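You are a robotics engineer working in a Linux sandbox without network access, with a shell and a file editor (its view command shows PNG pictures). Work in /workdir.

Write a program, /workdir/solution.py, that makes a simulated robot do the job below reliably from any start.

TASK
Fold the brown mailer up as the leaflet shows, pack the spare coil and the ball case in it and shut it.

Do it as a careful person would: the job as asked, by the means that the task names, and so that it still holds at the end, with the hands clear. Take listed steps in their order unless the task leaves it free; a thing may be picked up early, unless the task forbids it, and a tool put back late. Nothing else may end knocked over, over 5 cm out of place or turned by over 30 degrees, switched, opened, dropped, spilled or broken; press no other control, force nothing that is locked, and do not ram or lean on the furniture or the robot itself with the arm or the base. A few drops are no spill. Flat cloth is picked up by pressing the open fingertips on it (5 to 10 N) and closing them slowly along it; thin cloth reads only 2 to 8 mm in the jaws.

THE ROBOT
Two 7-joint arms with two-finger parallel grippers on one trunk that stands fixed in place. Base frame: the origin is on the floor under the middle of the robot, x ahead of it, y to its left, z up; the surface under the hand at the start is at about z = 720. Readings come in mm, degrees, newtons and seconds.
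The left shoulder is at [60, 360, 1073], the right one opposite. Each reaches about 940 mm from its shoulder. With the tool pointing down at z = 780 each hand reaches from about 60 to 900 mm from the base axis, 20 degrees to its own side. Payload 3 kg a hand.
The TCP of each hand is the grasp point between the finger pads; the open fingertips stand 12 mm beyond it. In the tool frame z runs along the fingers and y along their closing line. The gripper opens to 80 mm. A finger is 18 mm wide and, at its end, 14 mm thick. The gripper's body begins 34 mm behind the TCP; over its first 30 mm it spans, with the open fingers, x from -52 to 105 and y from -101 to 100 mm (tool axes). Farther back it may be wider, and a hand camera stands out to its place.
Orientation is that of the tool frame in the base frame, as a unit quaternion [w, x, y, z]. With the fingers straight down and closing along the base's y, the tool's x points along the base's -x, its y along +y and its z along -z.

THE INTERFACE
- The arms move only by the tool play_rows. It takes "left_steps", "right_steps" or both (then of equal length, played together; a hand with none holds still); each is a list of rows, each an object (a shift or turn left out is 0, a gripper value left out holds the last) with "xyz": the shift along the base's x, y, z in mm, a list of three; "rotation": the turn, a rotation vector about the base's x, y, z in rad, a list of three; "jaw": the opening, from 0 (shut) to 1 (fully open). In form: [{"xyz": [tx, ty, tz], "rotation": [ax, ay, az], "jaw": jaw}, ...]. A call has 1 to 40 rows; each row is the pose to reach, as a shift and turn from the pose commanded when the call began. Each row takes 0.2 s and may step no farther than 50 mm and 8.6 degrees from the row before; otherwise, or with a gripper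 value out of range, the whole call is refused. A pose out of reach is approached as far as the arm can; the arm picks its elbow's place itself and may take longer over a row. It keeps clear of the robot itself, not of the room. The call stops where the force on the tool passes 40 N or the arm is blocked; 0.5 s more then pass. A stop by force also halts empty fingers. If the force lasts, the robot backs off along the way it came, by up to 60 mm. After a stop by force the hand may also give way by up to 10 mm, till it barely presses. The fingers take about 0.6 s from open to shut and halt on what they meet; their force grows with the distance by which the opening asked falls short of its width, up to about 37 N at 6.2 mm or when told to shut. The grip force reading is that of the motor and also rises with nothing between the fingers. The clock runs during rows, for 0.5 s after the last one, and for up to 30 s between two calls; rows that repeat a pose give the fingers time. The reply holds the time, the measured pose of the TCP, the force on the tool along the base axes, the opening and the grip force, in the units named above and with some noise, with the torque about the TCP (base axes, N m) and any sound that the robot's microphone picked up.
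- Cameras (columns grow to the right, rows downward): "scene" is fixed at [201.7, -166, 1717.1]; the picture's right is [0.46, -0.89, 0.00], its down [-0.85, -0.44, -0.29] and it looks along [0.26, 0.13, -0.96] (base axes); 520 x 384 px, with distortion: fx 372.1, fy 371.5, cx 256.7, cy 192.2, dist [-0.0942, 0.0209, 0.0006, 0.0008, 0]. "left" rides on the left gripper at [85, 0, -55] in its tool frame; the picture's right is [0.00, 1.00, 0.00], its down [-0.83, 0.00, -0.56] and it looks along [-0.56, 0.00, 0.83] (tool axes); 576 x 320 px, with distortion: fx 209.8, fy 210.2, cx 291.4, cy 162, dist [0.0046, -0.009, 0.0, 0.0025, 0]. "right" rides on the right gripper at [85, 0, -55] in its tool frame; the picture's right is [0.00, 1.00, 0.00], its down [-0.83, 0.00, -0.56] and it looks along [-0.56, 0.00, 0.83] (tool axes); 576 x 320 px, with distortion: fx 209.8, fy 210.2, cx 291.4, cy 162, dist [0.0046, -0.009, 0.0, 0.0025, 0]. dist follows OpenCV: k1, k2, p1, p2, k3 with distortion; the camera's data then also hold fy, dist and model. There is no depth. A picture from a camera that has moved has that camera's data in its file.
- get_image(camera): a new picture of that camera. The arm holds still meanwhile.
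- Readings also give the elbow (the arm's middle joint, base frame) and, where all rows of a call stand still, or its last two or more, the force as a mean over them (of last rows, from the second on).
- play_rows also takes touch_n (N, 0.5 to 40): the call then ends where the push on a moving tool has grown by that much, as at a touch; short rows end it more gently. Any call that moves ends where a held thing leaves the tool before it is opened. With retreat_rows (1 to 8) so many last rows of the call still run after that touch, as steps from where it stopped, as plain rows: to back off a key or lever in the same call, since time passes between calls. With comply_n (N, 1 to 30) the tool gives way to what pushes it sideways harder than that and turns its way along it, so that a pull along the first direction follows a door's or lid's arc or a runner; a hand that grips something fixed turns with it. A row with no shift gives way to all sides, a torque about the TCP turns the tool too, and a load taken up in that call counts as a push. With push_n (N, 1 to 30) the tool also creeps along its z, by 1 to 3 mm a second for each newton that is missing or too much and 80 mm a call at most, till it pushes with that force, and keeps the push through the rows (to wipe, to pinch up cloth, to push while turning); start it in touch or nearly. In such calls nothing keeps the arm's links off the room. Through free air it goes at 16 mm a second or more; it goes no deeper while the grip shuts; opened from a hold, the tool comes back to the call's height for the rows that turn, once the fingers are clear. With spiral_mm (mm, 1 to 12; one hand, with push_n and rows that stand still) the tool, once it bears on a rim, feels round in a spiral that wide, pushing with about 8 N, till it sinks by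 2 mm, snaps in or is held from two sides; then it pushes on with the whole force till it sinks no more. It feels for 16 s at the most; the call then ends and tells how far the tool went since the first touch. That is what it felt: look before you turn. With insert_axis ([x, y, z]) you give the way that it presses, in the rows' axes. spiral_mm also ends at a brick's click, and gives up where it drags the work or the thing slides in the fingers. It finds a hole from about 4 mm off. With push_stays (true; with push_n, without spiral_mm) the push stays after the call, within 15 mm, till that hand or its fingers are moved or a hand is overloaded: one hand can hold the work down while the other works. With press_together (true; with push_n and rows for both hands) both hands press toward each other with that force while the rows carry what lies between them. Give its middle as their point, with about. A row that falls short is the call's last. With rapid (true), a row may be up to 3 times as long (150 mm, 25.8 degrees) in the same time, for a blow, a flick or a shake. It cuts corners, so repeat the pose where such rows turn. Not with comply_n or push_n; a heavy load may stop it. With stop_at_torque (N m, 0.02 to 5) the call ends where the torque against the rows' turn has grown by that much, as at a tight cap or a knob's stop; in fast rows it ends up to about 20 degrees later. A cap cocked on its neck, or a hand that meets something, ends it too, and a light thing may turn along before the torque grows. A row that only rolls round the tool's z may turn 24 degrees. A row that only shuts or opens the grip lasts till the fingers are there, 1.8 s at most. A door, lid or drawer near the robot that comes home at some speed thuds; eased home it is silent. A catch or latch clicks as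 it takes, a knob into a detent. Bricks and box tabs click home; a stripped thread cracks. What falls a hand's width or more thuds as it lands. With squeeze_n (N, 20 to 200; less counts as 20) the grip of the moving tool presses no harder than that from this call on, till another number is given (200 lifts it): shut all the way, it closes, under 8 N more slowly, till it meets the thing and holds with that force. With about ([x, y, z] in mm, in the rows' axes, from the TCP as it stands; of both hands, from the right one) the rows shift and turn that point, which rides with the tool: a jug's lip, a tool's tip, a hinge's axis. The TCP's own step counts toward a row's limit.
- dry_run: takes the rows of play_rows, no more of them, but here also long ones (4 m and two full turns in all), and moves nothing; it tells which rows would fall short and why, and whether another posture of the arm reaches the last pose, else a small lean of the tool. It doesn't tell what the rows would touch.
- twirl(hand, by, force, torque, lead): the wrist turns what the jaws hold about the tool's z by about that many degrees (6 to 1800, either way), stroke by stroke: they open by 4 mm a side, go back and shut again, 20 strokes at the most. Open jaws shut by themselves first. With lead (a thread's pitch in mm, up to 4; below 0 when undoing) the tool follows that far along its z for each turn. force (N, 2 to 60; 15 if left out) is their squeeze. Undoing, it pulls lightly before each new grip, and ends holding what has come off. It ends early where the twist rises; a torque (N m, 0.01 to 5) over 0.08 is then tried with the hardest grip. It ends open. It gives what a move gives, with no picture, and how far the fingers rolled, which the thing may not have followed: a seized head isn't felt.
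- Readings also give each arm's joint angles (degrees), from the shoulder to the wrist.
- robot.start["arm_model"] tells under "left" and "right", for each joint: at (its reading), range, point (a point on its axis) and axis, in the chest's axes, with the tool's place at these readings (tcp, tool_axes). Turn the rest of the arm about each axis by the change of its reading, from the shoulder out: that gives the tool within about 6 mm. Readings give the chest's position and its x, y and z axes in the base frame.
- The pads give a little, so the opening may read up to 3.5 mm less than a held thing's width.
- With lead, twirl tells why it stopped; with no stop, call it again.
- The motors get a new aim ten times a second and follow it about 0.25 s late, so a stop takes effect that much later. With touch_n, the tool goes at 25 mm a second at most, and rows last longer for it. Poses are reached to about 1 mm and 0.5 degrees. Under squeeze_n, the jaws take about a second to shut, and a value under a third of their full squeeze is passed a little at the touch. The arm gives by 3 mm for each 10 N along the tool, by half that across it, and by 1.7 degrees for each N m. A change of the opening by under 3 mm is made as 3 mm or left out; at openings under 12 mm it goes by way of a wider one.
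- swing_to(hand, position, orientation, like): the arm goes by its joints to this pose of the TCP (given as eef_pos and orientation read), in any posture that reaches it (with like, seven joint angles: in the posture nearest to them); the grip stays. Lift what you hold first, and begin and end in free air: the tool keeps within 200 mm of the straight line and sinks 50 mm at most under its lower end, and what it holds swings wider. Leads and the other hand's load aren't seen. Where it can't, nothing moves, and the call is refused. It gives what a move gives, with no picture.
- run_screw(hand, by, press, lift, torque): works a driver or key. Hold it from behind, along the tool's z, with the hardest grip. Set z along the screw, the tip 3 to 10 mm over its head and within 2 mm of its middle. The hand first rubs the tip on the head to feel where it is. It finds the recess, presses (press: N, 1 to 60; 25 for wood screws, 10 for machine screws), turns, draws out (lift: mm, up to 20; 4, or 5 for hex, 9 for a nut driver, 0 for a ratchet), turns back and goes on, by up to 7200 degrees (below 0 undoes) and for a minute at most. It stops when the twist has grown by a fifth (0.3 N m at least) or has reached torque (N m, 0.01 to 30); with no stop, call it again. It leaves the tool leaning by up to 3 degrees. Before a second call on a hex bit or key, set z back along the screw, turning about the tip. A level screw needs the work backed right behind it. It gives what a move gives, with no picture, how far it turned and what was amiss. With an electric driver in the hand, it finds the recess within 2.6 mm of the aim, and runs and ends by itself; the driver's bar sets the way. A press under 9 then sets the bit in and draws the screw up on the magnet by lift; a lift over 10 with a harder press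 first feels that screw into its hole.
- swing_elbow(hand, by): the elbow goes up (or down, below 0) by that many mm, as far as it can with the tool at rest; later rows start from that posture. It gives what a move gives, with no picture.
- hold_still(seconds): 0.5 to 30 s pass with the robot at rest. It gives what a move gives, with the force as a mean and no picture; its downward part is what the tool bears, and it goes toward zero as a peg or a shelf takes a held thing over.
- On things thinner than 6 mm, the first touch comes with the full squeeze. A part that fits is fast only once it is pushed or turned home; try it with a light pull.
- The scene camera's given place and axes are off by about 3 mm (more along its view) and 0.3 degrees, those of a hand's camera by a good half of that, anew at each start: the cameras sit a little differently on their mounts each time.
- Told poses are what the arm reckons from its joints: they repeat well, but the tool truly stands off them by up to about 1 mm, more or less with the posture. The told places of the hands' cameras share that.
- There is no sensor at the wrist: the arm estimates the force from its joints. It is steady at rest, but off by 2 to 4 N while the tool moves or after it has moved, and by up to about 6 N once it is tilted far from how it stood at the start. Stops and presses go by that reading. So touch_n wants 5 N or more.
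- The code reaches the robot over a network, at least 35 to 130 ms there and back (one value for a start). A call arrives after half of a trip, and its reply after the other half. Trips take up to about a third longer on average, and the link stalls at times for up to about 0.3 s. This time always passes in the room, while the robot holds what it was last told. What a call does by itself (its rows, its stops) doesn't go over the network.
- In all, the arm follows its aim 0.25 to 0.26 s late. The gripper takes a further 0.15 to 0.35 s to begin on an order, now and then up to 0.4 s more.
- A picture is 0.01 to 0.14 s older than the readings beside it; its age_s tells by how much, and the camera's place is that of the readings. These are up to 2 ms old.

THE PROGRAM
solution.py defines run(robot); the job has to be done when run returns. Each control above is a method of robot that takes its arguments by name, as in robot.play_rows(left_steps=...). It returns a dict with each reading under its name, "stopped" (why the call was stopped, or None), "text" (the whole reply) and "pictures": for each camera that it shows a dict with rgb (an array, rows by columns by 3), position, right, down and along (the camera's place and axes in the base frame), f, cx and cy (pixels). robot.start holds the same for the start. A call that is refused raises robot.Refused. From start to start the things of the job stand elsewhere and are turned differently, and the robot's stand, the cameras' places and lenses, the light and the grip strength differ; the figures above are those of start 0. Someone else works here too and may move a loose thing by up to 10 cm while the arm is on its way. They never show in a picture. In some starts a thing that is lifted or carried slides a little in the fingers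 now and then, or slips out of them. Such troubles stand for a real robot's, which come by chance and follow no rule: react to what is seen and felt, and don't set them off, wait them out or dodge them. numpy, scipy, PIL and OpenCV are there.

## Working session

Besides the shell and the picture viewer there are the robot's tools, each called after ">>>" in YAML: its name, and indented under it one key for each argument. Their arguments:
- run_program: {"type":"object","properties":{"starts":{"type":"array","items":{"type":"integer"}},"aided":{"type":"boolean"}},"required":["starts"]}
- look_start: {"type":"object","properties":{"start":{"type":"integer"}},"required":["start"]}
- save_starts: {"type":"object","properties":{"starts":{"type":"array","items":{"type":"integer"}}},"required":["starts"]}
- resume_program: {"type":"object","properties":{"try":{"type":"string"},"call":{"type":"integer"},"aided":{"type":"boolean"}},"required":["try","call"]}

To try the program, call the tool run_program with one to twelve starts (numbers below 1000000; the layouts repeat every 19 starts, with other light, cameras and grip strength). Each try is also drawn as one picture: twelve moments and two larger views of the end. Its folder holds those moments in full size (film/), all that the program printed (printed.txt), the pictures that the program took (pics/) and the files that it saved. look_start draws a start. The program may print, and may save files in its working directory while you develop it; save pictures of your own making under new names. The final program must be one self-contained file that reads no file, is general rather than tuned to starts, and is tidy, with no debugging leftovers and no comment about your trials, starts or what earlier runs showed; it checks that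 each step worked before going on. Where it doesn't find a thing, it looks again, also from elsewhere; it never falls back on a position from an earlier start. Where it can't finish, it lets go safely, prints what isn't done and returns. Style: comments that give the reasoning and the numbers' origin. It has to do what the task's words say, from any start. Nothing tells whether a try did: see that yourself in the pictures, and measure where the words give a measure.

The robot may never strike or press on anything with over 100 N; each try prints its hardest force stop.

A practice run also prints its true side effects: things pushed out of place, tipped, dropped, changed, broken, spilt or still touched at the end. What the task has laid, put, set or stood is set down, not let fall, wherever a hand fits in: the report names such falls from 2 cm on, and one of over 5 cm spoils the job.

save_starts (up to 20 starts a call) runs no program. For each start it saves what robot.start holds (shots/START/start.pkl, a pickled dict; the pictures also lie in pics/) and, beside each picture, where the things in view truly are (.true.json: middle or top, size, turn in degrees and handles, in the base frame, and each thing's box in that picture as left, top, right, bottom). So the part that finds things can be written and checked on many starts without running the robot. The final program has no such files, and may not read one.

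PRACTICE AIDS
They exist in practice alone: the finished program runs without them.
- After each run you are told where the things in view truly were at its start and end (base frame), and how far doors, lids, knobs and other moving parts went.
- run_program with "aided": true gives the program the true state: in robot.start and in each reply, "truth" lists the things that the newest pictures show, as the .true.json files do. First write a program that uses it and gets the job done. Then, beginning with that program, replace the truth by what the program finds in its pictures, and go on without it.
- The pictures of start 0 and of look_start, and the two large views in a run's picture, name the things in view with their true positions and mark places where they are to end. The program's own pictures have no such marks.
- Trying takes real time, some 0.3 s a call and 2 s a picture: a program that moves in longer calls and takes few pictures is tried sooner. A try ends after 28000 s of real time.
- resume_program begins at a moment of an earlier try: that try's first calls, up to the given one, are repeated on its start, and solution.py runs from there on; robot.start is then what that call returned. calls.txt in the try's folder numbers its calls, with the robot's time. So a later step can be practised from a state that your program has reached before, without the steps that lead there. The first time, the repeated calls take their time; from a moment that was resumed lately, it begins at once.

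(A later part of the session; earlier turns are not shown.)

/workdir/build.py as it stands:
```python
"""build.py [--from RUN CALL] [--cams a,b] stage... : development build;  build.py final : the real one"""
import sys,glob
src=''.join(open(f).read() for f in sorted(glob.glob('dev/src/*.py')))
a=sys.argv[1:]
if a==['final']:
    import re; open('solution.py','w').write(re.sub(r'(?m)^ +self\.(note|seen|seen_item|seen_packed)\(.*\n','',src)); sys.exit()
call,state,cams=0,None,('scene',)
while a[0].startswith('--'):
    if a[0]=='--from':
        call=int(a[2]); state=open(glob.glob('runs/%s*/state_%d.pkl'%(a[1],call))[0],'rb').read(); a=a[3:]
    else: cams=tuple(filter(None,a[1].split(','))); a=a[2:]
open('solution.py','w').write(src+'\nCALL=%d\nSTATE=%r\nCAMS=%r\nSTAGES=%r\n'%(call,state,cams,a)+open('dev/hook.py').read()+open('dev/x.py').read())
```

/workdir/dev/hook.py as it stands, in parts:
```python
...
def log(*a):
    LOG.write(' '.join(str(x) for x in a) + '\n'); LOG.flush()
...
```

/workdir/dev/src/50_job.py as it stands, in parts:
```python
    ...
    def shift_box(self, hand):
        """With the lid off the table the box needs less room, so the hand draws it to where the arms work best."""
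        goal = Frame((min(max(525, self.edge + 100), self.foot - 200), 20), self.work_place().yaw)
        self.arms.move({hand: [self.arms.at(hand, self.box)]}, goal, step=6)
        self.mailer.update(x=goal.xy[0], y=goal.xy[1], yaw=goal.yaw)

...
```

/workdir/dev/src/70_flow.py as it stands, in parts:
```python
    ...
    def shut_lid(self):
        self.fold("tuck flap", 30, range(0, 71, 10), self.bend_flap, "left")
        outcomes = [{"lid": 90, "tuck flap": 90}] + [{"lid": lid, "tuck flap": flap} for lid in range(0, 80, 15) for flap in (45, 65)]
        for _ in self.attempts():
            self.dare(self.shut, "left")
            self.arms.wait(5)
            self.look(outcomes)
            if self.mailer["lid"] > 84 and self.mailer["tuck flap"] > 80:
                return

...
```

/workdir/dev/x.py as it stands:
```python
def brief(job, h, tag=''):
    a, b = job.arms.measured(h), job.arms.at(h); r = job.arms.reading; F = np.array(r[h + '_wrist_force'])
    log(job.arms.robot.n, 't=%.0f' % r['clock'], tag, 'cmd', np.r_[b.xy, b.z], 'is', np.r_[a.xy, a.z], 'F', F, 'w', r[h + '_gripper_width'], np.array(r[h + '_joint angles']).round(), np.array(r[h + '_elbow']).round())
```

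>>> resume_program:
  try: "070_start16"
  call: 432
  aided: true

```text
start 16: the program ran to its end; ended at 1004 s after 94 calls; force stops 0; side effects: none; picture: runs/071_start16/film.png
truly, at the start (base frame, mm): brown mailer middle [635.0, -32.0, 721.0], turned 71.0 degrees; spare coil middle [893.0, 382.0, 729.0], turned 63.0 degrees; brown mailer inside top [631.0, -31.0, 723.0], turned 71.0 degrees; ball case middle [795.0, -177.0, 729.0], turned -162.0 degrees; brown mailer left inner wall middle [574.0, -208.0, 721.0], turned to 0.0 degrees (shut 90.0, open 0.0); brown mailer left wall top middle [585.0, -177.0, 721.0], turned to 0.0 degrees (shut 90.0, open 0.0); brown mailer left back ear middle [523.0, -108.0, 721.0], turned to 0.0 degrees (shut 90.0, open 0.0); brown mailer left outer wall middle [596.0, -145.0, 721.0], turned to -0.0 degrees (shut 90.0, open 0.0); brown mailer left lid wing middle [447.0, -72.0, 721.0], turned to 0.0 degrees (shut 90.0, open 0.0); brown mailer left front ear middle [677.0, -161.0, 721.0], turned to -0.0 degrees (shut 90.0, open 0.0); brown mailer back wall middle [557.0, -5.0, 721.0], turned to -0.0 degrees (shut 90.0, open 0.0); brown mailer lid middle [480.0, 22.0, 721.0], turned to -0.0 degrees (shut 90.0, open 0.0); brown mailer front wall middle [713.0, -59.0, 721.0], turned to 0.0 degrees (shut 90.0, open 0.0); brown mailer tuck flap middle [407.0, 47.0, 721.0], turned to -0.0 degrees (shut 90.0, open 0.0)
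truly, at the end (base frame, mm): brown mailer left wall top middle [537.0, 119.0, 783.0], turned to 80.2 degrees (shut 90.0, open 0.0); brown mailer right wall top middle [529.0, -51.0, 783.0], turned to 78.7 degrees (shut 90.0, open 0.0); brown mailer left outer wall middle [537.0, 123.0, 752.0], turned to 89.6 degrees (shut 90.0, open 0.0); brown mailer right outer wall middle [528.0, -54.0, 752.0], turned to 89.6 degrees (shut 90.0, open 0.0); brown mailer left inner wall middle [537.0, 116.0, 754.0], turned to 99.1 degrees (shut 90.0, open 0.0); brown mailer right inner wall middle [529.0, -47.0, 754.0], turned to 100.5 degrees (shut 90.0, open 0.0); brown mailer lid middle [533.0, 34.0, 780.0], turned to 91.5 degrees (shut 90.0, open 0.0); brown mailer front wall middle [480.0, 37.0, 752.0], turned to 89.3 degrees (shut 90.0, open 0.0); brown mailer back wall middle [585.0, 32.0, 752.0], turned to 91.1 degrees (shut 90.0, open 0.0)
truly, parts that move: brown mailer left inner wall turns from 90 (shut) to 0 (open) degrees: 0 at the start, 0 to 99.1 on the way, 99.1 at the end; brown mailer left wall top turns from 90 (shut) to 0 (open) degrees: 0 at the start, 0 to 80.5 on the way, 80.2 at the end; brown mailer left back ear turns from 90 (shut) to 0 (open) degrees: 0 at the start, 0 to 0 on the way, 0 at the end; brown mailer left outer wall turns from 90 (shut) to 0 (open) degrees: -0 at the start, -0 to 89.6 on the way, 89.6 at the end; brown mailer left lid wing turns from 90 (shut) to 0 (open) degrees: 0 at the start, -1.2 to 153.7 on the way, 91.4 at the end; brown mailer left front ear turns from 90 (shut) to 0 (open) degrees: -0 at the start, -0 to 89.5 on the way, 89.5 at the end; brown mailer back wall turns from 90 (shut) to 0 (open) degrees: -0 at the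 start, -0 to 91.3 on the way, 91.1 at the end; brown mailer lid turns from 90 (shut) to 0 (open) degrees: -0 at the start, -1.9 to 91.5 on the way, 91.5 at the end
```

```bash
cd /workdir && cut -c1-240 runs/071_start16/log.txt; cat runs/071_start16/printed.txt
```

```text
437 t=837 lid taken: box(0 -3 0)  || r(30 53 199) e(0 1 4) F(-5 -1 9) w3 | 
438 t=837 LOOK 1.03 (522 36 -93) err(2.0 -1.6 -0.3)
441 t=845 broken: box(2 -2 1) llw=30 || l(-131 40 136) e(-1 0 1) F(2 3 -4) w0 | r(31 54 199) e(0 0 5) F(-3 -3 10) w3 | 
444 t=862 over: box(2 -2 1) llw=154 || l(-48 19 136) e(0 -1 0) F(0 -1 -3) w0 | r(31 55 199) e(0 1 4) F(-4 -1 9) w3 | 
450 t=871 wing: box(2 -2 1) llw=92 || r(31 54 199) e(0 1 4) F(-4 -1 10) w3 | 
458 t=881 LOOK 1.02 (523 35 -93) err(1.0 -2.7 0.7) lfe=80/90
463 t=888 lid taken: box(1 -3 1)  || l(-30 53 199) e(0 1 5) F(1 0 6) w3 | 
464 t=888 LOOK 1.04 (523 33 -93) err(-0.4 -2.7 0.7)
467 t=896 broken: box(-1 -3 0) rlw=30 || l(-31 53 199) e(0 1 5) F(2 -1 7) w3 | r(130 40 136) e(0 1 0) F(-4 0 0) w0 | 
470 t=913 over: box(-1 -3 0) rlw=155 || l(-31 54 199) e(0 1 4) F(2 1 7) w3 | r(48 20 136) e(0 0 0) F(-4 -4 -1) w0 | 
476 t=922 wing: box(-1 -3 0) rlw=92 || l(-31 54 199) e(0 1 4) F(2 0 8) w3 | 
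484 t=931 LOOK 0.99 (523 36 -93) err(1.0 -3.0 0.0) lw=93/92 rw=95/92
== call 484 after 9
489 t=939 lid taken: box(1 -3 0)  || l(0 54 199) e(0 1 4) F(0 0 6) w3 | 
492 t=953 flap over: box(1 10 0) l=6 tf=80 || l(0 19 166) e(0 1 3) F(0 -3 0) w3 | 
500 t=965 flap: box(1 9 0) l=1 tf=46 || 
502 t=965 LOOK 0.99 (534 35 -93) err(1.0 -2.0 -0.3) tf=46/46
505 t=972 folded: box(1 -2 0) tf=105 || l(0 53 147) e(0 0 2) F(1 -2 3) w66 | 
507 t=975 gripped: box(1 -2 0) l=11 tf=115 || l(0 33 146) e(0 0 2) F(1 -1 2) w44 | 
509 t=978 40: box(1 -2 0) bw=91 l=37 || l(0 -8 123) e(0 0 1) F(1 1 1) w44 | 
511 t=980 entry: box(1 -2 0) l=62 || l(0 -29 93) e(0 -1 1) F(0 -2 1) w44 | 
513 t=982 in: box(1 -1 0) l=79 tf=99 || l(0 -31 84) e(0 0 2) F(1 0 1) w43 | 
515 t=983 press (90, 0, 3): box(1 -1 0) l=92 tf=88 || l(0 -31 74) e(0 1 1) F(-1 0 1) w43 | 
517 t=985 press (90, 0, 8): box(1 -1 0)  || l(0 -31 73) e(0 1 5) F(-1 -4 11) w43 | 
526 t=1004 LOOK 0.99 (535 35 -93) err(0.8 -1.8 -0.2) l=87/92 tf=90/88
== call 526 after 10
```

View /workdir/runs/071_start16/film.png

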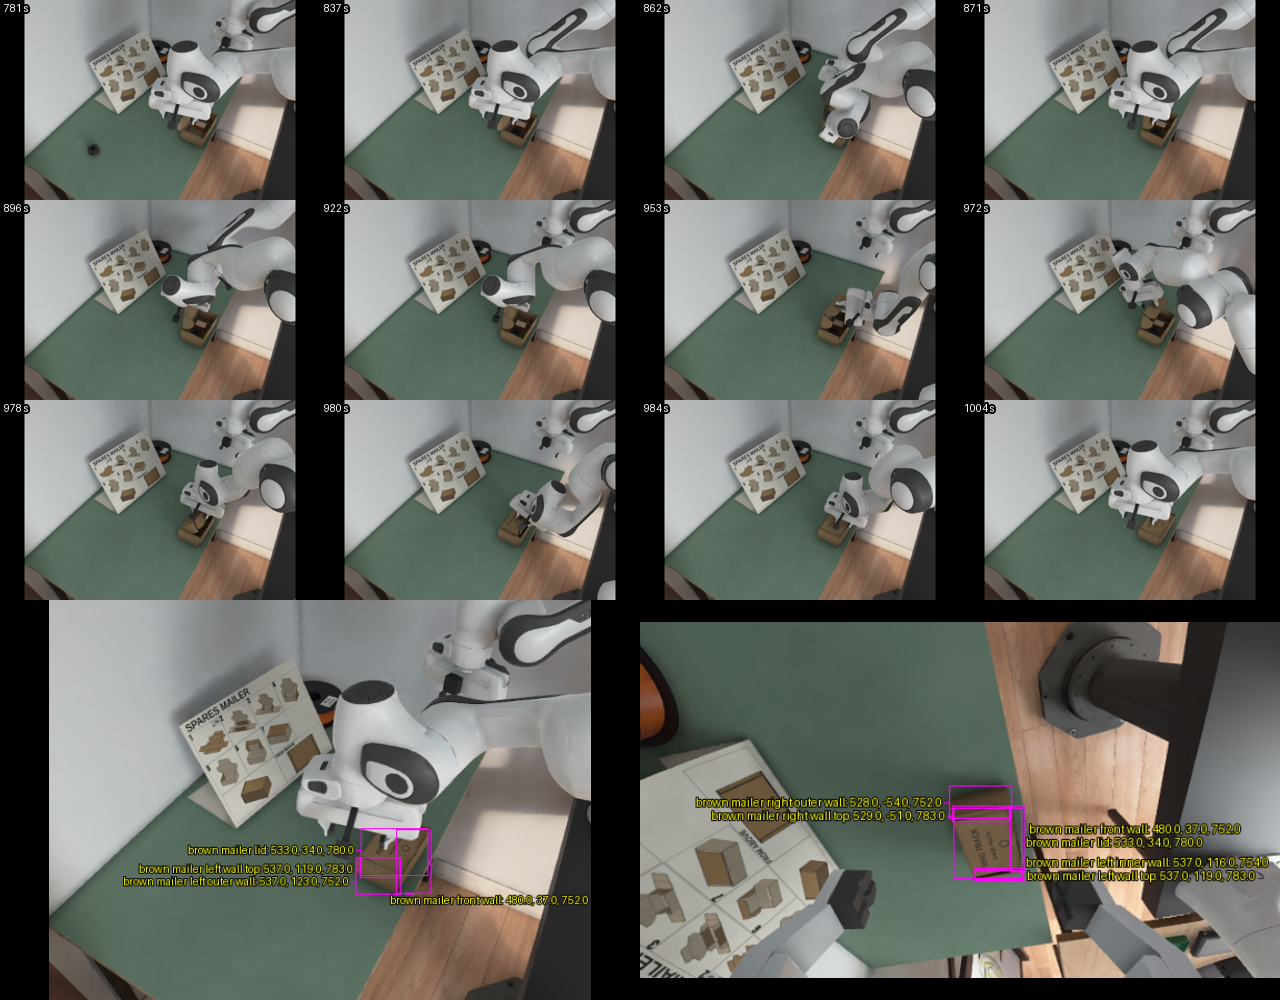

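```bash
cd /workdir && python3 - <<'E'
import cv2
im=cv2.imread('shots/0/pics/000_scene.png')[0:170,230:420]
cv2.imwrite('a.png',cv2.resize(im,None,fx=6,fy=6,interpolation=cv2.INTER_CUBIC))
E
ls snaps pics | head -30
```

```text
pics:

snaps:
survey_0.pkl
survey_1.pkl
survey_10.pkl
survey_11.pkl
survey_12.pkl
survey_13.pkl
survey_14.pkl
survey_15.pkl
survey_16.pkl
survey_17.pkl
survey_18.pkl
survey_2.pkl
survey_3.pkl
survey_4.pkl
survey_5.pkl
survey_6.pkl
survey_7.pkl
survey_8.pkl
survey_9.pkl
```

View /workdir/a.png

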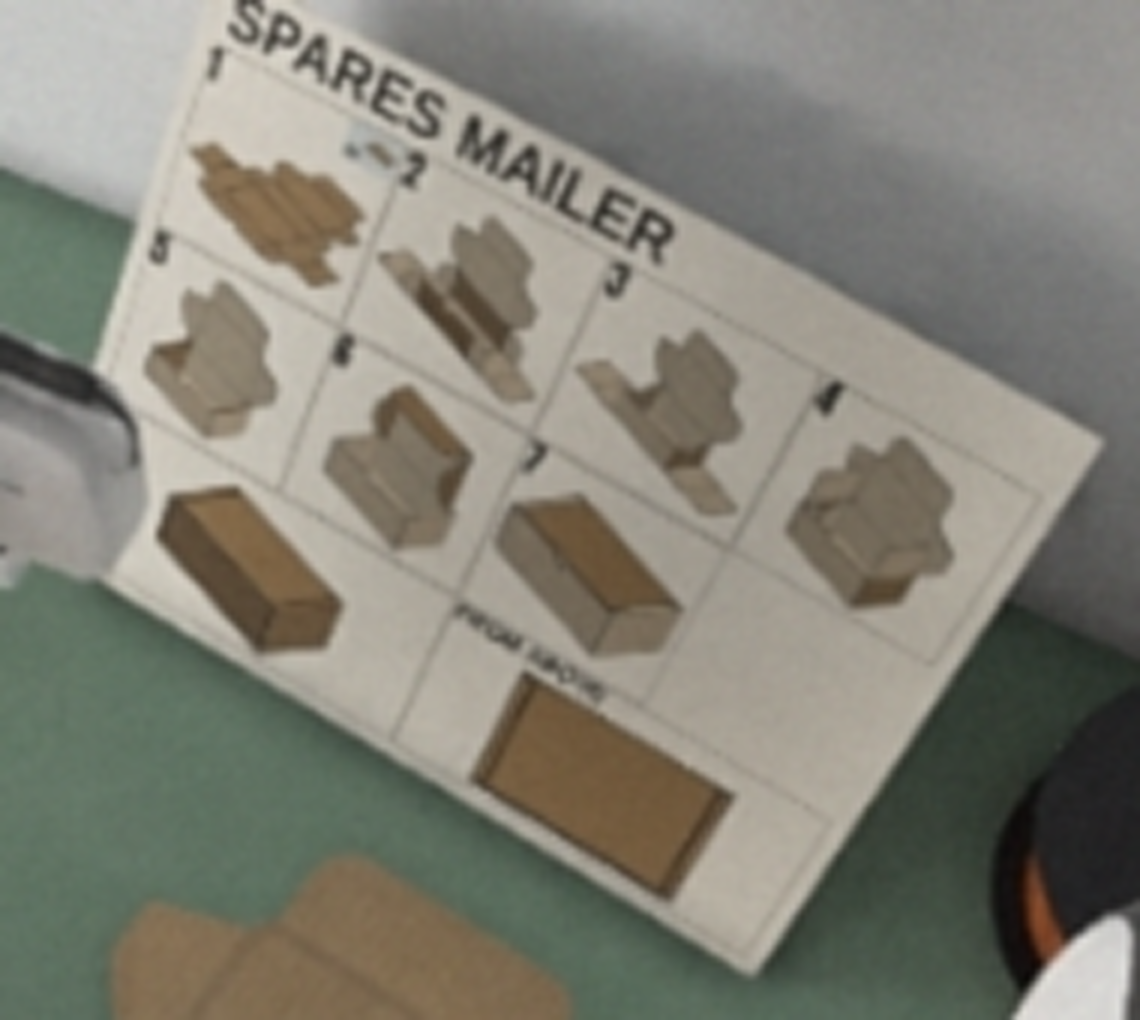

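```bash
cd /workdir && python3 - <<'E'
import sys; sys.path.insert(0,'dev'); from ed import sub
sub('70_flow.py',('self.mailer["lid"] > 84 and self.mailer["tuck flap"] > 80','self.mailer["lid"] > 78 and self.mailer["tuck flap"] > 78'))
sub('50_job.py',('self.edge + 100','self.edge + 110'))
E
python3 build.py '0:11'
cat > sum.sh <<'E'
# sum.sh RUN : short account of every start of a run
cd /workdir; for d in runs/$1_*; do echo "## $d: $(grep -c '==' $d/log.txt) stages, $(grep -oE 't=[0-9]+' $d/log.txt | tail -1), look err max $(grep -oE 'LOOK.*err\([^)]*\)' $d/log.txt | sed -E 's/.*err\(//;s/\)//' | awk '{for(i=1;i<4;i++){a=$i<0?-$i:$i; if(a>m[i])m[i]=a}}END{print m[1],m[2],m[3]}'), looks $(grep -c LOOK $d/log.txt), presses $(grep -c ' press:' $d/log.txt)"; grep -E "TROUBLE|rouble|!|Error|PACKED" $d/log.txt | cut -c1-${2:-210}; grep LOOK $d/log.txt | tail -1; done
E
```

```text
(no output)
```

>>> run_program:
  starts: [36,26,19,25,22,32]
  aided: true

```text
start 36: the program ran to its end; ended at 748 s after 400 calls; force stops 1, the hardest at 40 N; side effects: spares flap is still touched; picture: runs/072_start36/film.png
truly, at the start (base frame, mm): brown mailer middle [377.0, 141.0, 721.0], turned -85.0 degrees; spare coil middle [579.0, 300.0, 729.0], turned -76.0 degrees; brown mailer inside top [381.0, 141.0, 723.0], turned -85.0 degrees; ball case middle [642.0, -284.0, 729.0], turned 172.0 degrees; leaflet middle [782.0, 22.0, 853.0], turned -95.0 degrees; brown mailer left back ear middle [448.0, 256.0, 721.0], turned to 0.0 degrees (shut 90.0, open 0.0); brown mailer left outer wall middle [366.0, 259.0, 721.0], turned to -0.0 degrees (shut 90.0, open 0.0); brown mailer left wall top middle [362.0, 293.0, 721.0], turned to 0.0 degrees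 (shut 90.0, open 0.0); brown mailer left inner wall middle [359.0, 326.0, 721.0], turned to 0.0 degrees (shut 90.0, open 0.0); brown mailer left lid wing middle [531.0, 255.0, 721.0], turned to 0.0 degrees (shut 90.0, open 0.0); brown mailer back wall middle [460.0, 149.0, 721.0], turned to -0.0 degrees (shut 90.0, open 0.0); brown mailer left front ear middle [285.0, 241.0, 721.0], turned to -0.0 degrees (shut 90.0, open 0.0); brown mailer lid middle [541.0, 157.0, 721.0], turned to -0.0 degrees (shut 90.0, open 0.0); brown mailer front wall middle [295.0, 133.0, 721.0], turned to 0.0 degrees (shut 90.0, open 0.0); brown mailer right lid wing middle [550.0, 58.0, 721.0], turned to 0.0 degrees (shut 90.0, open 0.0); brown mailer tuck flap middle [618.0, 164.0, 721.0], turned to -0.0 degrees (shut 90.0, open 0.0)
truly, at the end (base frame, mm): brown mailer middle [446.0, 23.0, 722.0], turned -92.0 degrees; spare coil middle [471.0, 360.0, 729.0], turned -76.0 degrees; brown mailer inside top [450.0, 23.0, 723.0], turned -92.0 degrees; ball case middle [642.0, -284.0, 729.0], turned 172.0 degrees; brown mailer tuck flap middle [498.0, 22.0, 911.0], turned to -1.3 degrees (shut 90.0, open 0.0); brown mailer right lid wing middle [497.0, -78.0, 834.0], turned to 0.5 degrees (shut 90.0, open 0.0); brown mailer lid middle [500.0, 21.0, 833.0], turned to 4.0 degrees (shut 90.0, open 0.0); brown mailer right back ear middle [474.0, -64.0, 752.0], turned to 85.8 degrees (shut 90.0, open 0.0); brown mailer back wall middle [500.0, 21.0, 752.0], turned to 87.6 degrees (shut 90.0, open 0.0); brown mailer left lid wing middle [503.0, 121.0, 834.0], turned to -1.1 degrees (shut 90.0, open 0.0); brown mailer right front ear middle [413.0, -64.0, 751.0], turned to 81.0 degrees (shut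 90.0, open 0.0); brown mailer left wall top middle [449.0, 108.0, 783.0], turned to 88.8 degrees (shut 90.0, open 0.0); brown mailer front wall middle [393.0, 25.0, 752.0], turned to 88.7 degrees (shut 90.0, open 0.0); brown mailer right outer wall middle [443.0, -96.0, 722.0], turned to 0.0 degrees (shut 90.0, open 0.0); brown mailer left back ear middle [480.0, 107.0, 752.0], turned to 89.4 degrees (shut 90.0, open 0.0); brown mailer left inner wall middle [449.0, 104.0, 753.0], turned to 90.5 degrees (shut 90.0, open 0.0)
truly, parts that move: brown mailer left back ear turns from 90 (shut) to 0 (open) degrees: 0 at the start, 0 to 147.1 on the way, 89.4 at the end; brown mailer left outer wall turns from 90 (shut) to 0 (open) degrees: -0 at the start, -2.5 to 90.5 on the way, 89.5 at the end; brown mailer left wall top turns from 90 (shut) to 0 (open) degrees: 0 at the start, -0.4 to 90.9 on the way, 88.8 at the end; brown mailer left inner wall turns from 90 (shut) to 0 (open) degrees: 0 at the start, 0 to 129.3 on the way, 90.5 at the end; brown mailer left lid wing turns from 90 (shut) to 0 (open) degrees: 0 at the start, -1.5 to 0.2 on the way, -1.1 at the end; brown mailer back wall turns from 90 (shut) to 0 (open) degrees: -0 at the start, -0 to 92.6 on the way, 87.6 at the end; brown mailer left front ear turns from 90 (shut) to 0 (open) degrees: -0 at the start, -25.6 to 135.2 on the way, 89.4 at the end; brown mailer lid turns from 90 (shut) to 0 (open) degrees: -0 at the start, -4.9 to 16.6 on the way, 4 at the end

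start 26: the program ran to its end; ended at 859 s after 457 calls; force stops 0; side effects: none; picture: runs/072_start26/film.png
truly, at the start (base frame, mm): brown mailer middle [521.0, 25.0, 721.0], turned -95.0 degrees; spare coil middle [614.0, 223.0, 729.0], turned -171.0 degrees; brown mailer inside top [525.0, 25.0, 723.0], turned -95.0 degrees; ball case middle [662.0, -241.0, 729.0], turned -132.0 degrees; brown mailer left inner wall middle [538.0, 210.0, 721.0], turned to 0.0 degrees (shut 90.0, open 0.0); brown mailer left wall top middle [535.0, 177.0, 721.0], turned to 0.0 degrees (shut 90.0, open 0.0); brown mailer left outer wall middle [532.0, 144.0, 721.0], turned to -0.0 degrees (shut 90.0, open 0.0); brown mailer left back ear middle [612.0, 125.0, 721.0], turned to 0.0 degrees (shut 90.0, open 0.0); brown mailer right lid wing middle [676.0, -89.0, 721.0], turned to 0.0 degrees (shut 90.0, open 0.0); brown mailer right back ear middle [592.0, -90.0, 721.0], turned to 0.0 degrees (shut 90.0, open 0.0); brown mailer right inner wall middle [504.0, -160.0, 721.0], turned to 0.0 degrees (shut 90.0, open 0.0); brown mailer left front ear middle [450.0, 140.0, 721.0], turned to -0.0 degrees (shut 90.0, open 0.0); brown mailer right wall top middle [507.0, -127.0, 721.0], turned to 0.0 degrees (shut 90.0, open 0.0); brown mailer left lid wing middle [694.0, 109.0, 721.0], turned to 0.0 degrees (shut 90.0, open 0.0); brown mailer right outer wall middle [510.0, -93.0, 721.0], turned to -0.0 degrees (shut 90.0, open 0.0); brown mailer back wall middle [604.0, 18.0, 721.0], turned to -0.0 degrees (shut 90.0, open 0.0)
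truly, at the end (base frame, mm): brown mailer left wall top middle [504.0, 105.0, 783.0], turned to 78.8 degrees (shut 90.0, open 0.0); brown mailer right wall top middle [498.0, -65.0, 783.0], turned to 79.7 degrees (shut 90.0, open 0.0); brown mailer left outer wall middle [504.0, 109.0, 752.0], turned to 89.6 degrees (shut 90.0, open 0.0); brown mailer right outer wall middle [498.0, -68.0, 752.0], turned to 89.6 degrees (shut 90.0, open 0.0); brown mailer right lid wing middle [499.0, -56.0, 758.0], turned to 92.1 degrees (shut 90.0, open 0.0); brown mailer left inner wall middle [504.0, 102.0, 754.0], turned to 100.4 degrees (shut 90.0, open 0.0); brown mailer right inner wall middle [498.0, -61.0, 754.0], turned to 99.6 degrees (shut 90.0, open 0.0); brown mailer lid middle [501.0, 20.0, 780.0], turned to 91.5 degrees (shut 90.0, open 0.0); brown mailer back wall middle [553.0, 19.0, 752.0], turned to 91.1 degrees (shut 90.0, open 0.0); brown mailer front wall middle [448.0, 22.0, 752.0], turned to 89.3 degrees (shut 90.0, open 0.0)
truly, parts that move: brown mailer left inner wall turns from 90 (shut) to 0 (open) degrees: 0 at the start, 0 to 131 on the way, 100.4 at the end; brown mailer left wall top turns from 90 (shut) to 0 (open) degrees: 0 at the start, -0.3 to 80.3 on the way, 78.8 at the end; brown mailer left outer wall turns from 90 (shut) to 0 (open) degrees: -0 at the start, -1.5 to 90.5 on the way, 89.6 at the end; brown mailer left back ear turns from 90 (shut) to 0 (open) degrees: 0 at the start, 0 to 147.1 on the way, 89.5 at the end; brown mailer right lid wing turns from 90 (shut) to 0 (open) degrees: 0 at the start, 0 to 155 on the way, 92.1 at the end; brown mailer right back ear turns from 90 (shut) to 0 (open) degrees: 0 at the start, 0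 to 145.7 on the way, 89.5 at the end; brown mailer right inner wall turns from 90 (shut) to 0 (open) degrees: 0 at the start, 0 to 135 on the way, 99.6 at the end; brown mailer left front ear turns from 90 (shut) to 0 (open) degrees: -0 at the start, -34.5 to 135.4 on the way, 89.5 at the end

start 19: the program ran to its end; ended at 880 s after 465 calls; force stops 0; side effects: spares flap is still touched; picture: runs/072_start19/film.png
truly, at the start (base frame, mm): brown mailer middle [381.0, -62.0, 721.0], turned -98.0 degrees; spare coil middle [616.0, 227.0, 729.0], turned 70.0 degrees; brown mailer inside top [385.0, -62.0, 723.0], turned -98.0 degrees; ball case middle [493.0, -387.0, 729.0], turned -76.0 degrees; brown mailer right back ear middle [447.0, -179.0, 721.0], turned to 0.0 degrees (shut 90.0, open 0.0); brown mailer right lid wing middle [531.0, -182.0, 721.0], turned to 0.0 degrees (shut 90.0, open 0.0); brown mailer right inner wall middle [356.0, -246.0, 721.0], turned to 0.0 degrees (shut 90.0, open 0.0); brown mailer right wall top middle [361.0, -213.0, 721.0], turned to 0.0 degrees (shut 90.0, open 0.0); brown mailer right outer wall middle [365.0, -180.0, 721.0], turned to -0.0 degrees (shut 90.0, open 0.0); brown mailer left inner wall middle [405.0, 123.0, 721.0], turned to 0.0 degrees (shut 90.0, open 0.0); brown mailer left lid wing middle [557.0, 15.0, 721.0], turned to 0.0 degrees (shut 90.0, open 0.0); brown mailer left back ear middle [476.0, 35.0, 721.0], turned to 0.0 degrees (shut 90.0, open 0.0); brown mailer back wall middle [463.0, -72.0, 721.0], turned to -0.0 degrees (shut 90.0, open 0.0); brown mailer left wall top middle [401.0, 90.0, 721.0], turned to 0.0 degrees (shut 90.0, open 0.0); brown mailer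 lid middle [544.0, -83.0, 721.0], turned to -0.0 degrees (shut 90.0, open 0.0); brown mailer left outer wall middle [396.0, 56.0, 721.0], turned to -0.0 degrees (shut 90.0, open 0.0)
truly, at the end (base frame, mm): brown mailer middle [465.0, 14.0, 723.0], turned -91.0 degrees; spare coil middle [434.0, 362.0, 729.0], turned 70.0 degrees; brown mailer inside top [469.0, 14.0, 724.0], turned -91.0 degrees; ball case middle [493.0, -387.0, 729.0], turned -76.0 degrees; brown mailer tuck flap middle [518.0, 13.0, 911.0], turned to -0.6 degrees (shut 90.0, open 0.0); brown mailer lid middle [518.0, 13.0, 834.0], turned to 2.4 degrees (shut 90.0, open 0.0); brown mailer left lid wing middle [521.0, 112.0, 833.0], turned to -3.0 degrees (shut 90.0, open 0.0); brown mailer left wall top middle [467.0, 99.0, 784.0], turned to 79.2 degrees (shut 90.0, open 0.0); brown mailer right lid wing middle [516.0, -87.0, 834.0], turned to 0.3 degrees (shut 90.0, open 0.0); brown mailer back wall middle [518.0, 13.0, 752.0], turned to 89.4 degrees (shut 90.0, open 0.0); brown mailer left inner wall middle [467.0, 95.0, 755.0], turned to 100.0 degrees (shut 90.0, open 0.0); brown mailer left outer wall middle [467.0, 102.0, 753.0], turned to 89.6 degrees (shut 90.0, open 0.0); brown mailer right wall top middle [464.0, -71.0, 784.0], turned to 89.2 degrees (shut 90.0, open 0.0); brown mailer front wall middle [412.0, 15.0, 754.0], turned to 89.7 degrees (shut 90.0, open 0.0); brown mailer right back ear middle [493.0, -72.0, 751.0], turned to 89.4 degrees (shut 90.0, open 0.0); brown mailer right inner wall middle [463.0, -68.0, 754.0], turned to 90.2 degrees (shut 90.0, open 0.0)
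truly, parts that move: brown mailer right back ear turns from 90 (shut) to 0 (open) degrees: 0 at the start, 0 to 145.8 on the way, 89.4 at the end; brown mailer right lid wing turns from 90 (shut) to 0 (open) degrees: 0 at the start, 0 to 0.4 on the way, 0.3 at the end; brown mailer right inner wall turns from 90 (shut) to 0 (open) degrees: 0 at the start, 0 to 136.2 on the way, 90.2 at the end; brown mailer right wall top turns from 90 (shut) to 0 (open) degrees: 0 at the start, -0.7 to 90.4 on the way, 89.2 at the end; brown mailer right outer wall turns from 90 (shut) to 0 (open) degrees: -0 at the start, -0.1 to 90.5 on the way, 89.5 at the end; brown mailer left inner wall turns from 90 (shut) to 0 (open) degrees: 0 at the start, 0 to 130.7 on the way, 100 at the end; brown mailer left lid wing turns from 90 (shut) to 0 (open) degrees: 0 at the start, -3.5 to 0.2 on the way, -3 at the end; brown mailer left back ear turns from 90 (shut) to 0 (open) degrees: 0 at the start, 0 to 147.2 on the way, 89.5 at the end

start 25: the program ran to its end; ended at 912 s after 505 calls; force stops 1, the hardest at 40 N; side effects: none; picture: runs/072_start25/film.png
truly, at the start (base frame, mm): brown mailer middle [710.0, 143.0, 721.0], turned 104.0 degrees; spare coil middle [676.0, 418.0, 729.0], turned -150.0 degrees; brown mailer inside top [706.0, 142.0, 723.0], turned 104.0 degrees; ball case middle [708.0, -247.0, 729.0], turned -167.0 degrees; brown mailer left lid wing middle [574.0, 8.0, 721.0], turned to 0.0 degrees (shut 90.0, open 0.0); brown mailer left back ear middle [656.0, 19.0, 721.0], turned to 0.0 degrees (shut 90.0, open 0.0); brown mailer right inner wall middle [665.0, 324.0, 721.0], turned to 0.0 degrees (shut 90.0, open 0.0);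 brown mailer tuck flap middle [475.0, 86.0, 721.0], turned to -0.0 degrees (shut 90.0, open 0.0); brown mailer right wall top middle [673.0, 292.0, 721.0], turned to 0.0 degrees (shut 90.0, open 0.0); brown mailer lid middle [550.0, 104.0, 721.0], turned to -0.0 degrees (shut 90.0, open 0.0); brown mailer right back ear middle [605.0, 229.0, 721.0], turned to 0.0 degrees (shut 90.0, open 0.0); brown mailer right lid wing middle [526.0, 201.0, 721.0], turned to 0.0 degrees (shut 90.0, open 0.0); brown mailer left inner wall middle [754.0, -37.0, 721.0], turned to 0.0 degrees (shut 90.0, open 0.0); brown mailer right outer wall middle [681.0, 259.0, 721.0], turned to -0.0 degrees (shut 90.0, open 0.0); brown mailer left wall top middle [746.0, -5.0, 721.0], turned to 0.0 degrees (shut 90.0, open 0.0); brown mailer left outer wall middle [738.0, 28.0, 721.0], turned to -0.0 degrees (shut 90.0, open 0.0)
truly, at the end (base frame, mm): brown mailer left wall top middle [537.0, 105.0, 783.0], turned to 78.8 degrees (shut 90.0, open 0.0); brown mailer right wall top middle [533.0, -65.0, 783.0], turned to 81.2 degrees (shut 90.0, open 0.0); brown mailer left outer wall middle [537.0, 108.0, 752.0], turned to 89.6 degrees (shut 90.0, open 0.0); brown mailer left inner wall middle [537.0, 101.0, 754.0], turned to 100.4 degrees (shut 90.0, open 0.0); brown mailer right outer wall middle [533.0, -69.0, 752.0], turned to 89.6 degrees (shut 90.0, open 0.0); brown mailer right inner wall middle [533.0, -61.0, 754.0], turned to 98.1 degrees (shut 90.0, open 0.0); brown mailer lid middle [535.0, 20.0, 780.0], turned to 91.5 degrees (shut 90.0, open 0.0); brown mailer front wall middle [482.0, 21.0, 752.0], turned to 89.3 degrees (shut 90.0, open 0.0); brown mailer back wall middle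 [587.0, 19.0, 752.0], turned to 91.1 degrees (shut 90.0, open 0.0)
truly, parts that move: brown mailer left lid wing turns from 90 (shut) to 0 (open) degrees: 0 at the start, -1.5 to 155 on the way, 92.3 at the end; brown mailer left back ear turns from 90 (shut) to 0 (open) degrees: 0 at the start, 0 to 146.7 on the way, 89.5 at the end; brown mailer right inner wall turns from 90 (shut) to 0 (open) degrees: 0 at the start, 0 to 137.8 on the way, 98.1 at the end; brown mailer tuck flap turns from 90 (shut) to 0 (open) degrees: -0 at the start, -5.6 to 116.8 on the way, 88.1 at the end; brown mailer right wall top turns from 90 (shut) to 0 (open) degrees: 0 at the start, -0.5 to 82.9 on the way, 81.2 at the end; brown mailer lid turns from 90 (shut) to 0 (open) degrees: -0 at the start, -4.2 to 91.5 on the way, 91.5 at the end; brown mailer right back ear turns from 90 (shut) to 0 (open) degrees: 0 at the start, 0 to 146.7 on the way, 89.5 at the end; brown mailer right lid wing turns from 90 (shut) to 0 (open) degrees: 0 at the start, 0 to 154.8 on the way, 92.3 at the end
Trouble: the case could not be made out from close by.

start 22: the program ran to its end; ended at 951 s after 506 calls; force stops 2, the hardest at 40 N; side effects: none; picture: runs/072_start22/film.png
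truly, at the start (base frame, mm): brown mailer middle [471.0, -26.0, 721.0], turned 53.0 degrees; spare coil middle [541.0, 336.0, 729.0], turned 53.0 degrees; brown mailer inside top [468.0, -24.0, 723.0], turned 53.0 degrees; ball case middle [444.0, -322.0, 729.0], turned -93.0 degrees; brown mailer right back ear middle [472.0, 109.0, 721.0], turned to 0.0 degrees (shut 90.0, open 0.0); brown mailer right lid wing middle [401.0, 153.0, 721.0], turned to 0.0 degrees (shut 90.0, open 0.0); brown mailer right inner wall middle [584.0, 122.0, 721.0], turned to 0.0 degrees (shut 90.0, open 0.0); brown mailer right wall top middle [564.0, 95.0, 721.0], turned to 0.0 degrees (shut 90.0, open 0.0); brown mailer right outer wall middle [544.0, 68.0, 721.0], turned to -0.0 degrees (shut 90.0, open 0.0); brown mailer back wall middle [405.0, 24.0, 721.0], turned to -0.0 degrees (shut 90.0, open 0.0); brown mailer lid middle [341.0, 73.0, 721.0], turned to -0.0 degrees (shut 90.0, open 0.0); brown mailer right front ear middle [602.0, 10.0, 721.0], turned to -0.0 degrees (shut 90.0, open 0.0); brown mailer tuck flap middle [279.0, 121.0, 721.0], turned to -0.0 degrees (shut 90.0, open 0.0); brown mailer left front ear middle [471.0, -162.0, 721.0], turned to -0.0 degrees (shut 90.0, open 0.0); brown mailer front wall middle [537.0, -77.0, 721.0], turned to 0.0 degrees (shut 90.0, open 0.0); leaflet middle [808.0, 68.0, 853.0], turned -94.0 degrees
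truly, at the end (base frame, mm): brown mailer left wall top middle [481.0, 100.0, 783.0], turned to 82.3 degrees (shut 90.0, open 0.0); brown mailer right wall top middle [482.0, -70.0, 783.0], turned to 87.4 degrees (shut 90.0, open 0.0); brown mailer left outer wall middle [481.0, 103.0, 752.0], turned to 89.6 degrees (shut 90.0, open 0.0); brown mailer left lid wing middle [483.0, 91.0, 758.0], turned to 92.9 degrees (shut 90.0, open 0.0); brown mailer left inner wall middle [481.0, 96.0, 753.0], turned to 96.9 degrees (shut 90.0, open 0.0); brown mailer right outer wall middle [482.0, -74.0, 752.0], turned to 89.5 degrees (shut 90.0, open 0.0); brown mailer right lid wing middle [483.0, -62.0, 758.0], turned to 90.9 degrees (shut 90.0, open 0.0); brown mailer right inner wall middle [482.0, -67.0, 753.0], turned to 91.9 degrees (shut 90.0, open 0.0); brown mailer lid middle [482.0, 15.0, 781.0], turned to 91.5 degrees (shut 90.0, open 0.0); brown mailer back wall middle [534.0, 15.0, 752.0], turned to 90.7 degrees (shut 90.0, open 0.0); brown mailer front wall middle [429.0, 15.0, 752.0], turned to 89.7 degrees (shut 90.0, open 0.0); leaflet middle [808.0, 68.0, 853.0], turned -94.0 degrees
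truly, parts that move: brown mailer right back ear turns from 90 (shut) to 0 (open) degrees: 0 at the start, 0 to 145.1 on the way, 89.5 at the end; brown mailer right lid wing turns from 90 (shut) to 0 (open) degrees: 0 at the start, 0 to 153.4 on the way, 90.9 at the end; brown mailer right inner wall turns from 90 (shut) to 0 (open) degrees: 0 at the start, 0 to 137.5 on the way, 91.9 at the end; brown mailer right wall top turns from 90 (shut) to 0 (open) degrees: 0 at the start, -0.9 to 89.1 on the way, 87.4 at the end; brown mailer right outer wall turns from 90 (shut) to 0 (open) degrees: -0 at the start, -0.1 to 90.5 on the way, 89.5 at the end; brown mailer back wall turns from 90 (shut) to 0 (open) degrees: -0 at the start, -0 to 91.3 on the way, 90.7 at the end; brown mailer lid turns from 90 (shut) to 0 (open) degrees: -0 at the start, -6.2 to 91.5 on the way, 91.5 at the end; brown mailer right front ear turns from 90 (shut) to 0 (open) degrees: -0 at the start, -27.9 to 137.8 on the way, 89.4 at the end

start 32: the program ran to its end; ended at 541 s after 290 calls; force stops 4, the hardest at 45 N; side effects: spares flap is still touched; picture: runs/072_start32/film.png
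truly, at the start (base frame, mm): brown mailer middle [593.0, 75.0, 721.0], turned -132.0 degrees; spare coil middle [721.0, 412.0, 729.0], turned -151.0 degrees; brown mailer inside top [596.0, 72.0, 723.0], turned -132.0 degrees; ball case middle [704.0, -171.0, 729.0], turned 99.0 degrees; brown mailer left front ear middle [604.0, 210.0, 721.0], turned to -0.0 degrees (shut 90.0, open 0.0); brown mailer left wall top middle [695.0, 189.0, 721.0], turned to 0.0 degrees (shut 90.0, open 0.0); brown mailer left outer wall middle [672.0, 164.0, 721.0], turned to -0.0 degrees (shut 90.0, open 0.0); brown mailer left inner wall middle [717.0, 214.0, 721.0], turned to 0.0 degrees (shut 90.0, open 0.0); brown mailer right lid wing middle [650.0, -109.0, 721.0], turned to 0.0 degrees (shut 90.0, open 0.0); brown mailer front wall middle [531.0, 130.0, 721.0], turned to 0.0 degrees (shut 90.0, open 0.0); brown mailer right back ear middle [582.0, -60.0, 721.0], turned to 0.0 degrees (shut 90.0, open 0.0); brown mailer right inner wall middle [469.0, -64.0, 721.0], turned to 0.0 degrees (shut 90.0, open 0.0); brown mailer right wall top middle [491.0, -39.0, 721.0], turned to 0.0 degrees (shut 90.0, open 0.0); brown mailer right outer wall middle [514.0, -14.0, 721.0], turned to -0.0 degrees (shut 90.0, open 0.0); brown mailer left back ear middle [726.0, 102.0, 721.0], turned to 0.0 degrees (shut 90.0, open 0.0); brown mailer lid middle [716.0, -34.0, 721.0], turned to -0.0 degrees (shut 90.0, open 0.0)
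truly, at the end (base frame, mm): brown mailer middle [495.0, 6.0, 724.0], turned -92.0 degrees; spare coil middle [721.0, 412.0, 729.0], turned -151.0 degrees; brown mailer inside top [499.0, 6.0, 726.0], turned -92.0 degrees; ball case middle [580.0, -319.0, 729.0], turned 89.0 degrees; brown mailer tuck flap middle [578.0, 9.0, 909.0], turned to 3.7 degrees (shut 90.0, open 0.0); brown mailer lid middle [574.0, 7.0, 832.0], turned to 18.3 degrees (shut 90.0, open 0.0); brown mailer right lid wing middle [571.0, -93.0, 835.0], turned to 0.3 degrees (shut 90.0, open 0.0); brown mailer left lid wing middle [579.0, 106.0, 829.0], turned to -4.1 degrees (shut 90.0, open 0.0); brown mailer right back ear middle [535.0, -81.0, 762.0], turned to 86.3 degrees (shut 90.0, open 0.0); brown mailer back wall middle [559.0, 5.0, 753.0], turned to 67.8 degrees (shut 90.0, open 0.0); brown mailer right front ear middle [458.0, -81.0, 759.0], turned to 80.1 degrees (shut 90.0, open 0.0); brown mailer left back ear middle [540.0, 92.0, 757.0], turned to 86.1 degrees (shut 90.0, open 0.0); brown mailer front wall middle [439.0, 9.0, 754.0], turned to 81.7 degrees (shut 90.0, open 0.0); brown mailer left inner wall middle [500.0, 136.0, 796.0], turned to 61.9 degrees (shut 90.0, open 0.0); brown mailer right outer wall middle [492.0, -113.0, 728.0], turned to 0.0 degrees (shut 90.0, open 0.0); brown mailer left front ear middle [464.0, 97.0, 754.0], turned to 80.1 degrees (shut 90.0, open 0.0)
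truly, parts that move: brown mailer left front ear turns from 90 (shut) to 0 (open) degrees: -0 at the start, -27.9 to 135.3 on the way, 80.1 at the end; brown mailer left wall top turns from 90 (shut) to 0 (open) degrees: 0 at the start, -0.2 to 13.4 on the way, 1.3 at the end; brown mailer left outer wall turns from 90 (shut) to 0 (open) degrees: -0 at the start, -2.2 to 83.4 on the way, 44.4 at the end; brown mailer left inner wall turns from 90 (shut) to 0 (open) degrees: 0 at the start, 0 to 111.1 on the way, 61.9 at the end; brown mailer right lid wing turns from 90 (shut) to 0 (open) degrees: 0 at the start, 0 to 0.4 on the way, 0.3 at the end; brown mailer front wall turns from 90 (shut) to 0 (open) degrees: 0 at the start, 0 to 146.9 on the way, 81.7 at the end; brown mailer right back ear turns from 90 (shut) to 0 (open) degrees: 0 at the start, 0 to 146 on the way, 86.3 at the end; brown mailer right inner wall turns from 90 (shut) to 0 (open) degrees: 0 at the start, 0 to 57.2 on the way, 29.4 at the end
Trouble: the case is not between the fingers.
Trouble: stopped in row 5 (left hand): the force on the tool passed its limit at 45 N (the readings are from after the stop); the commanded pose is now the measured one.
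```

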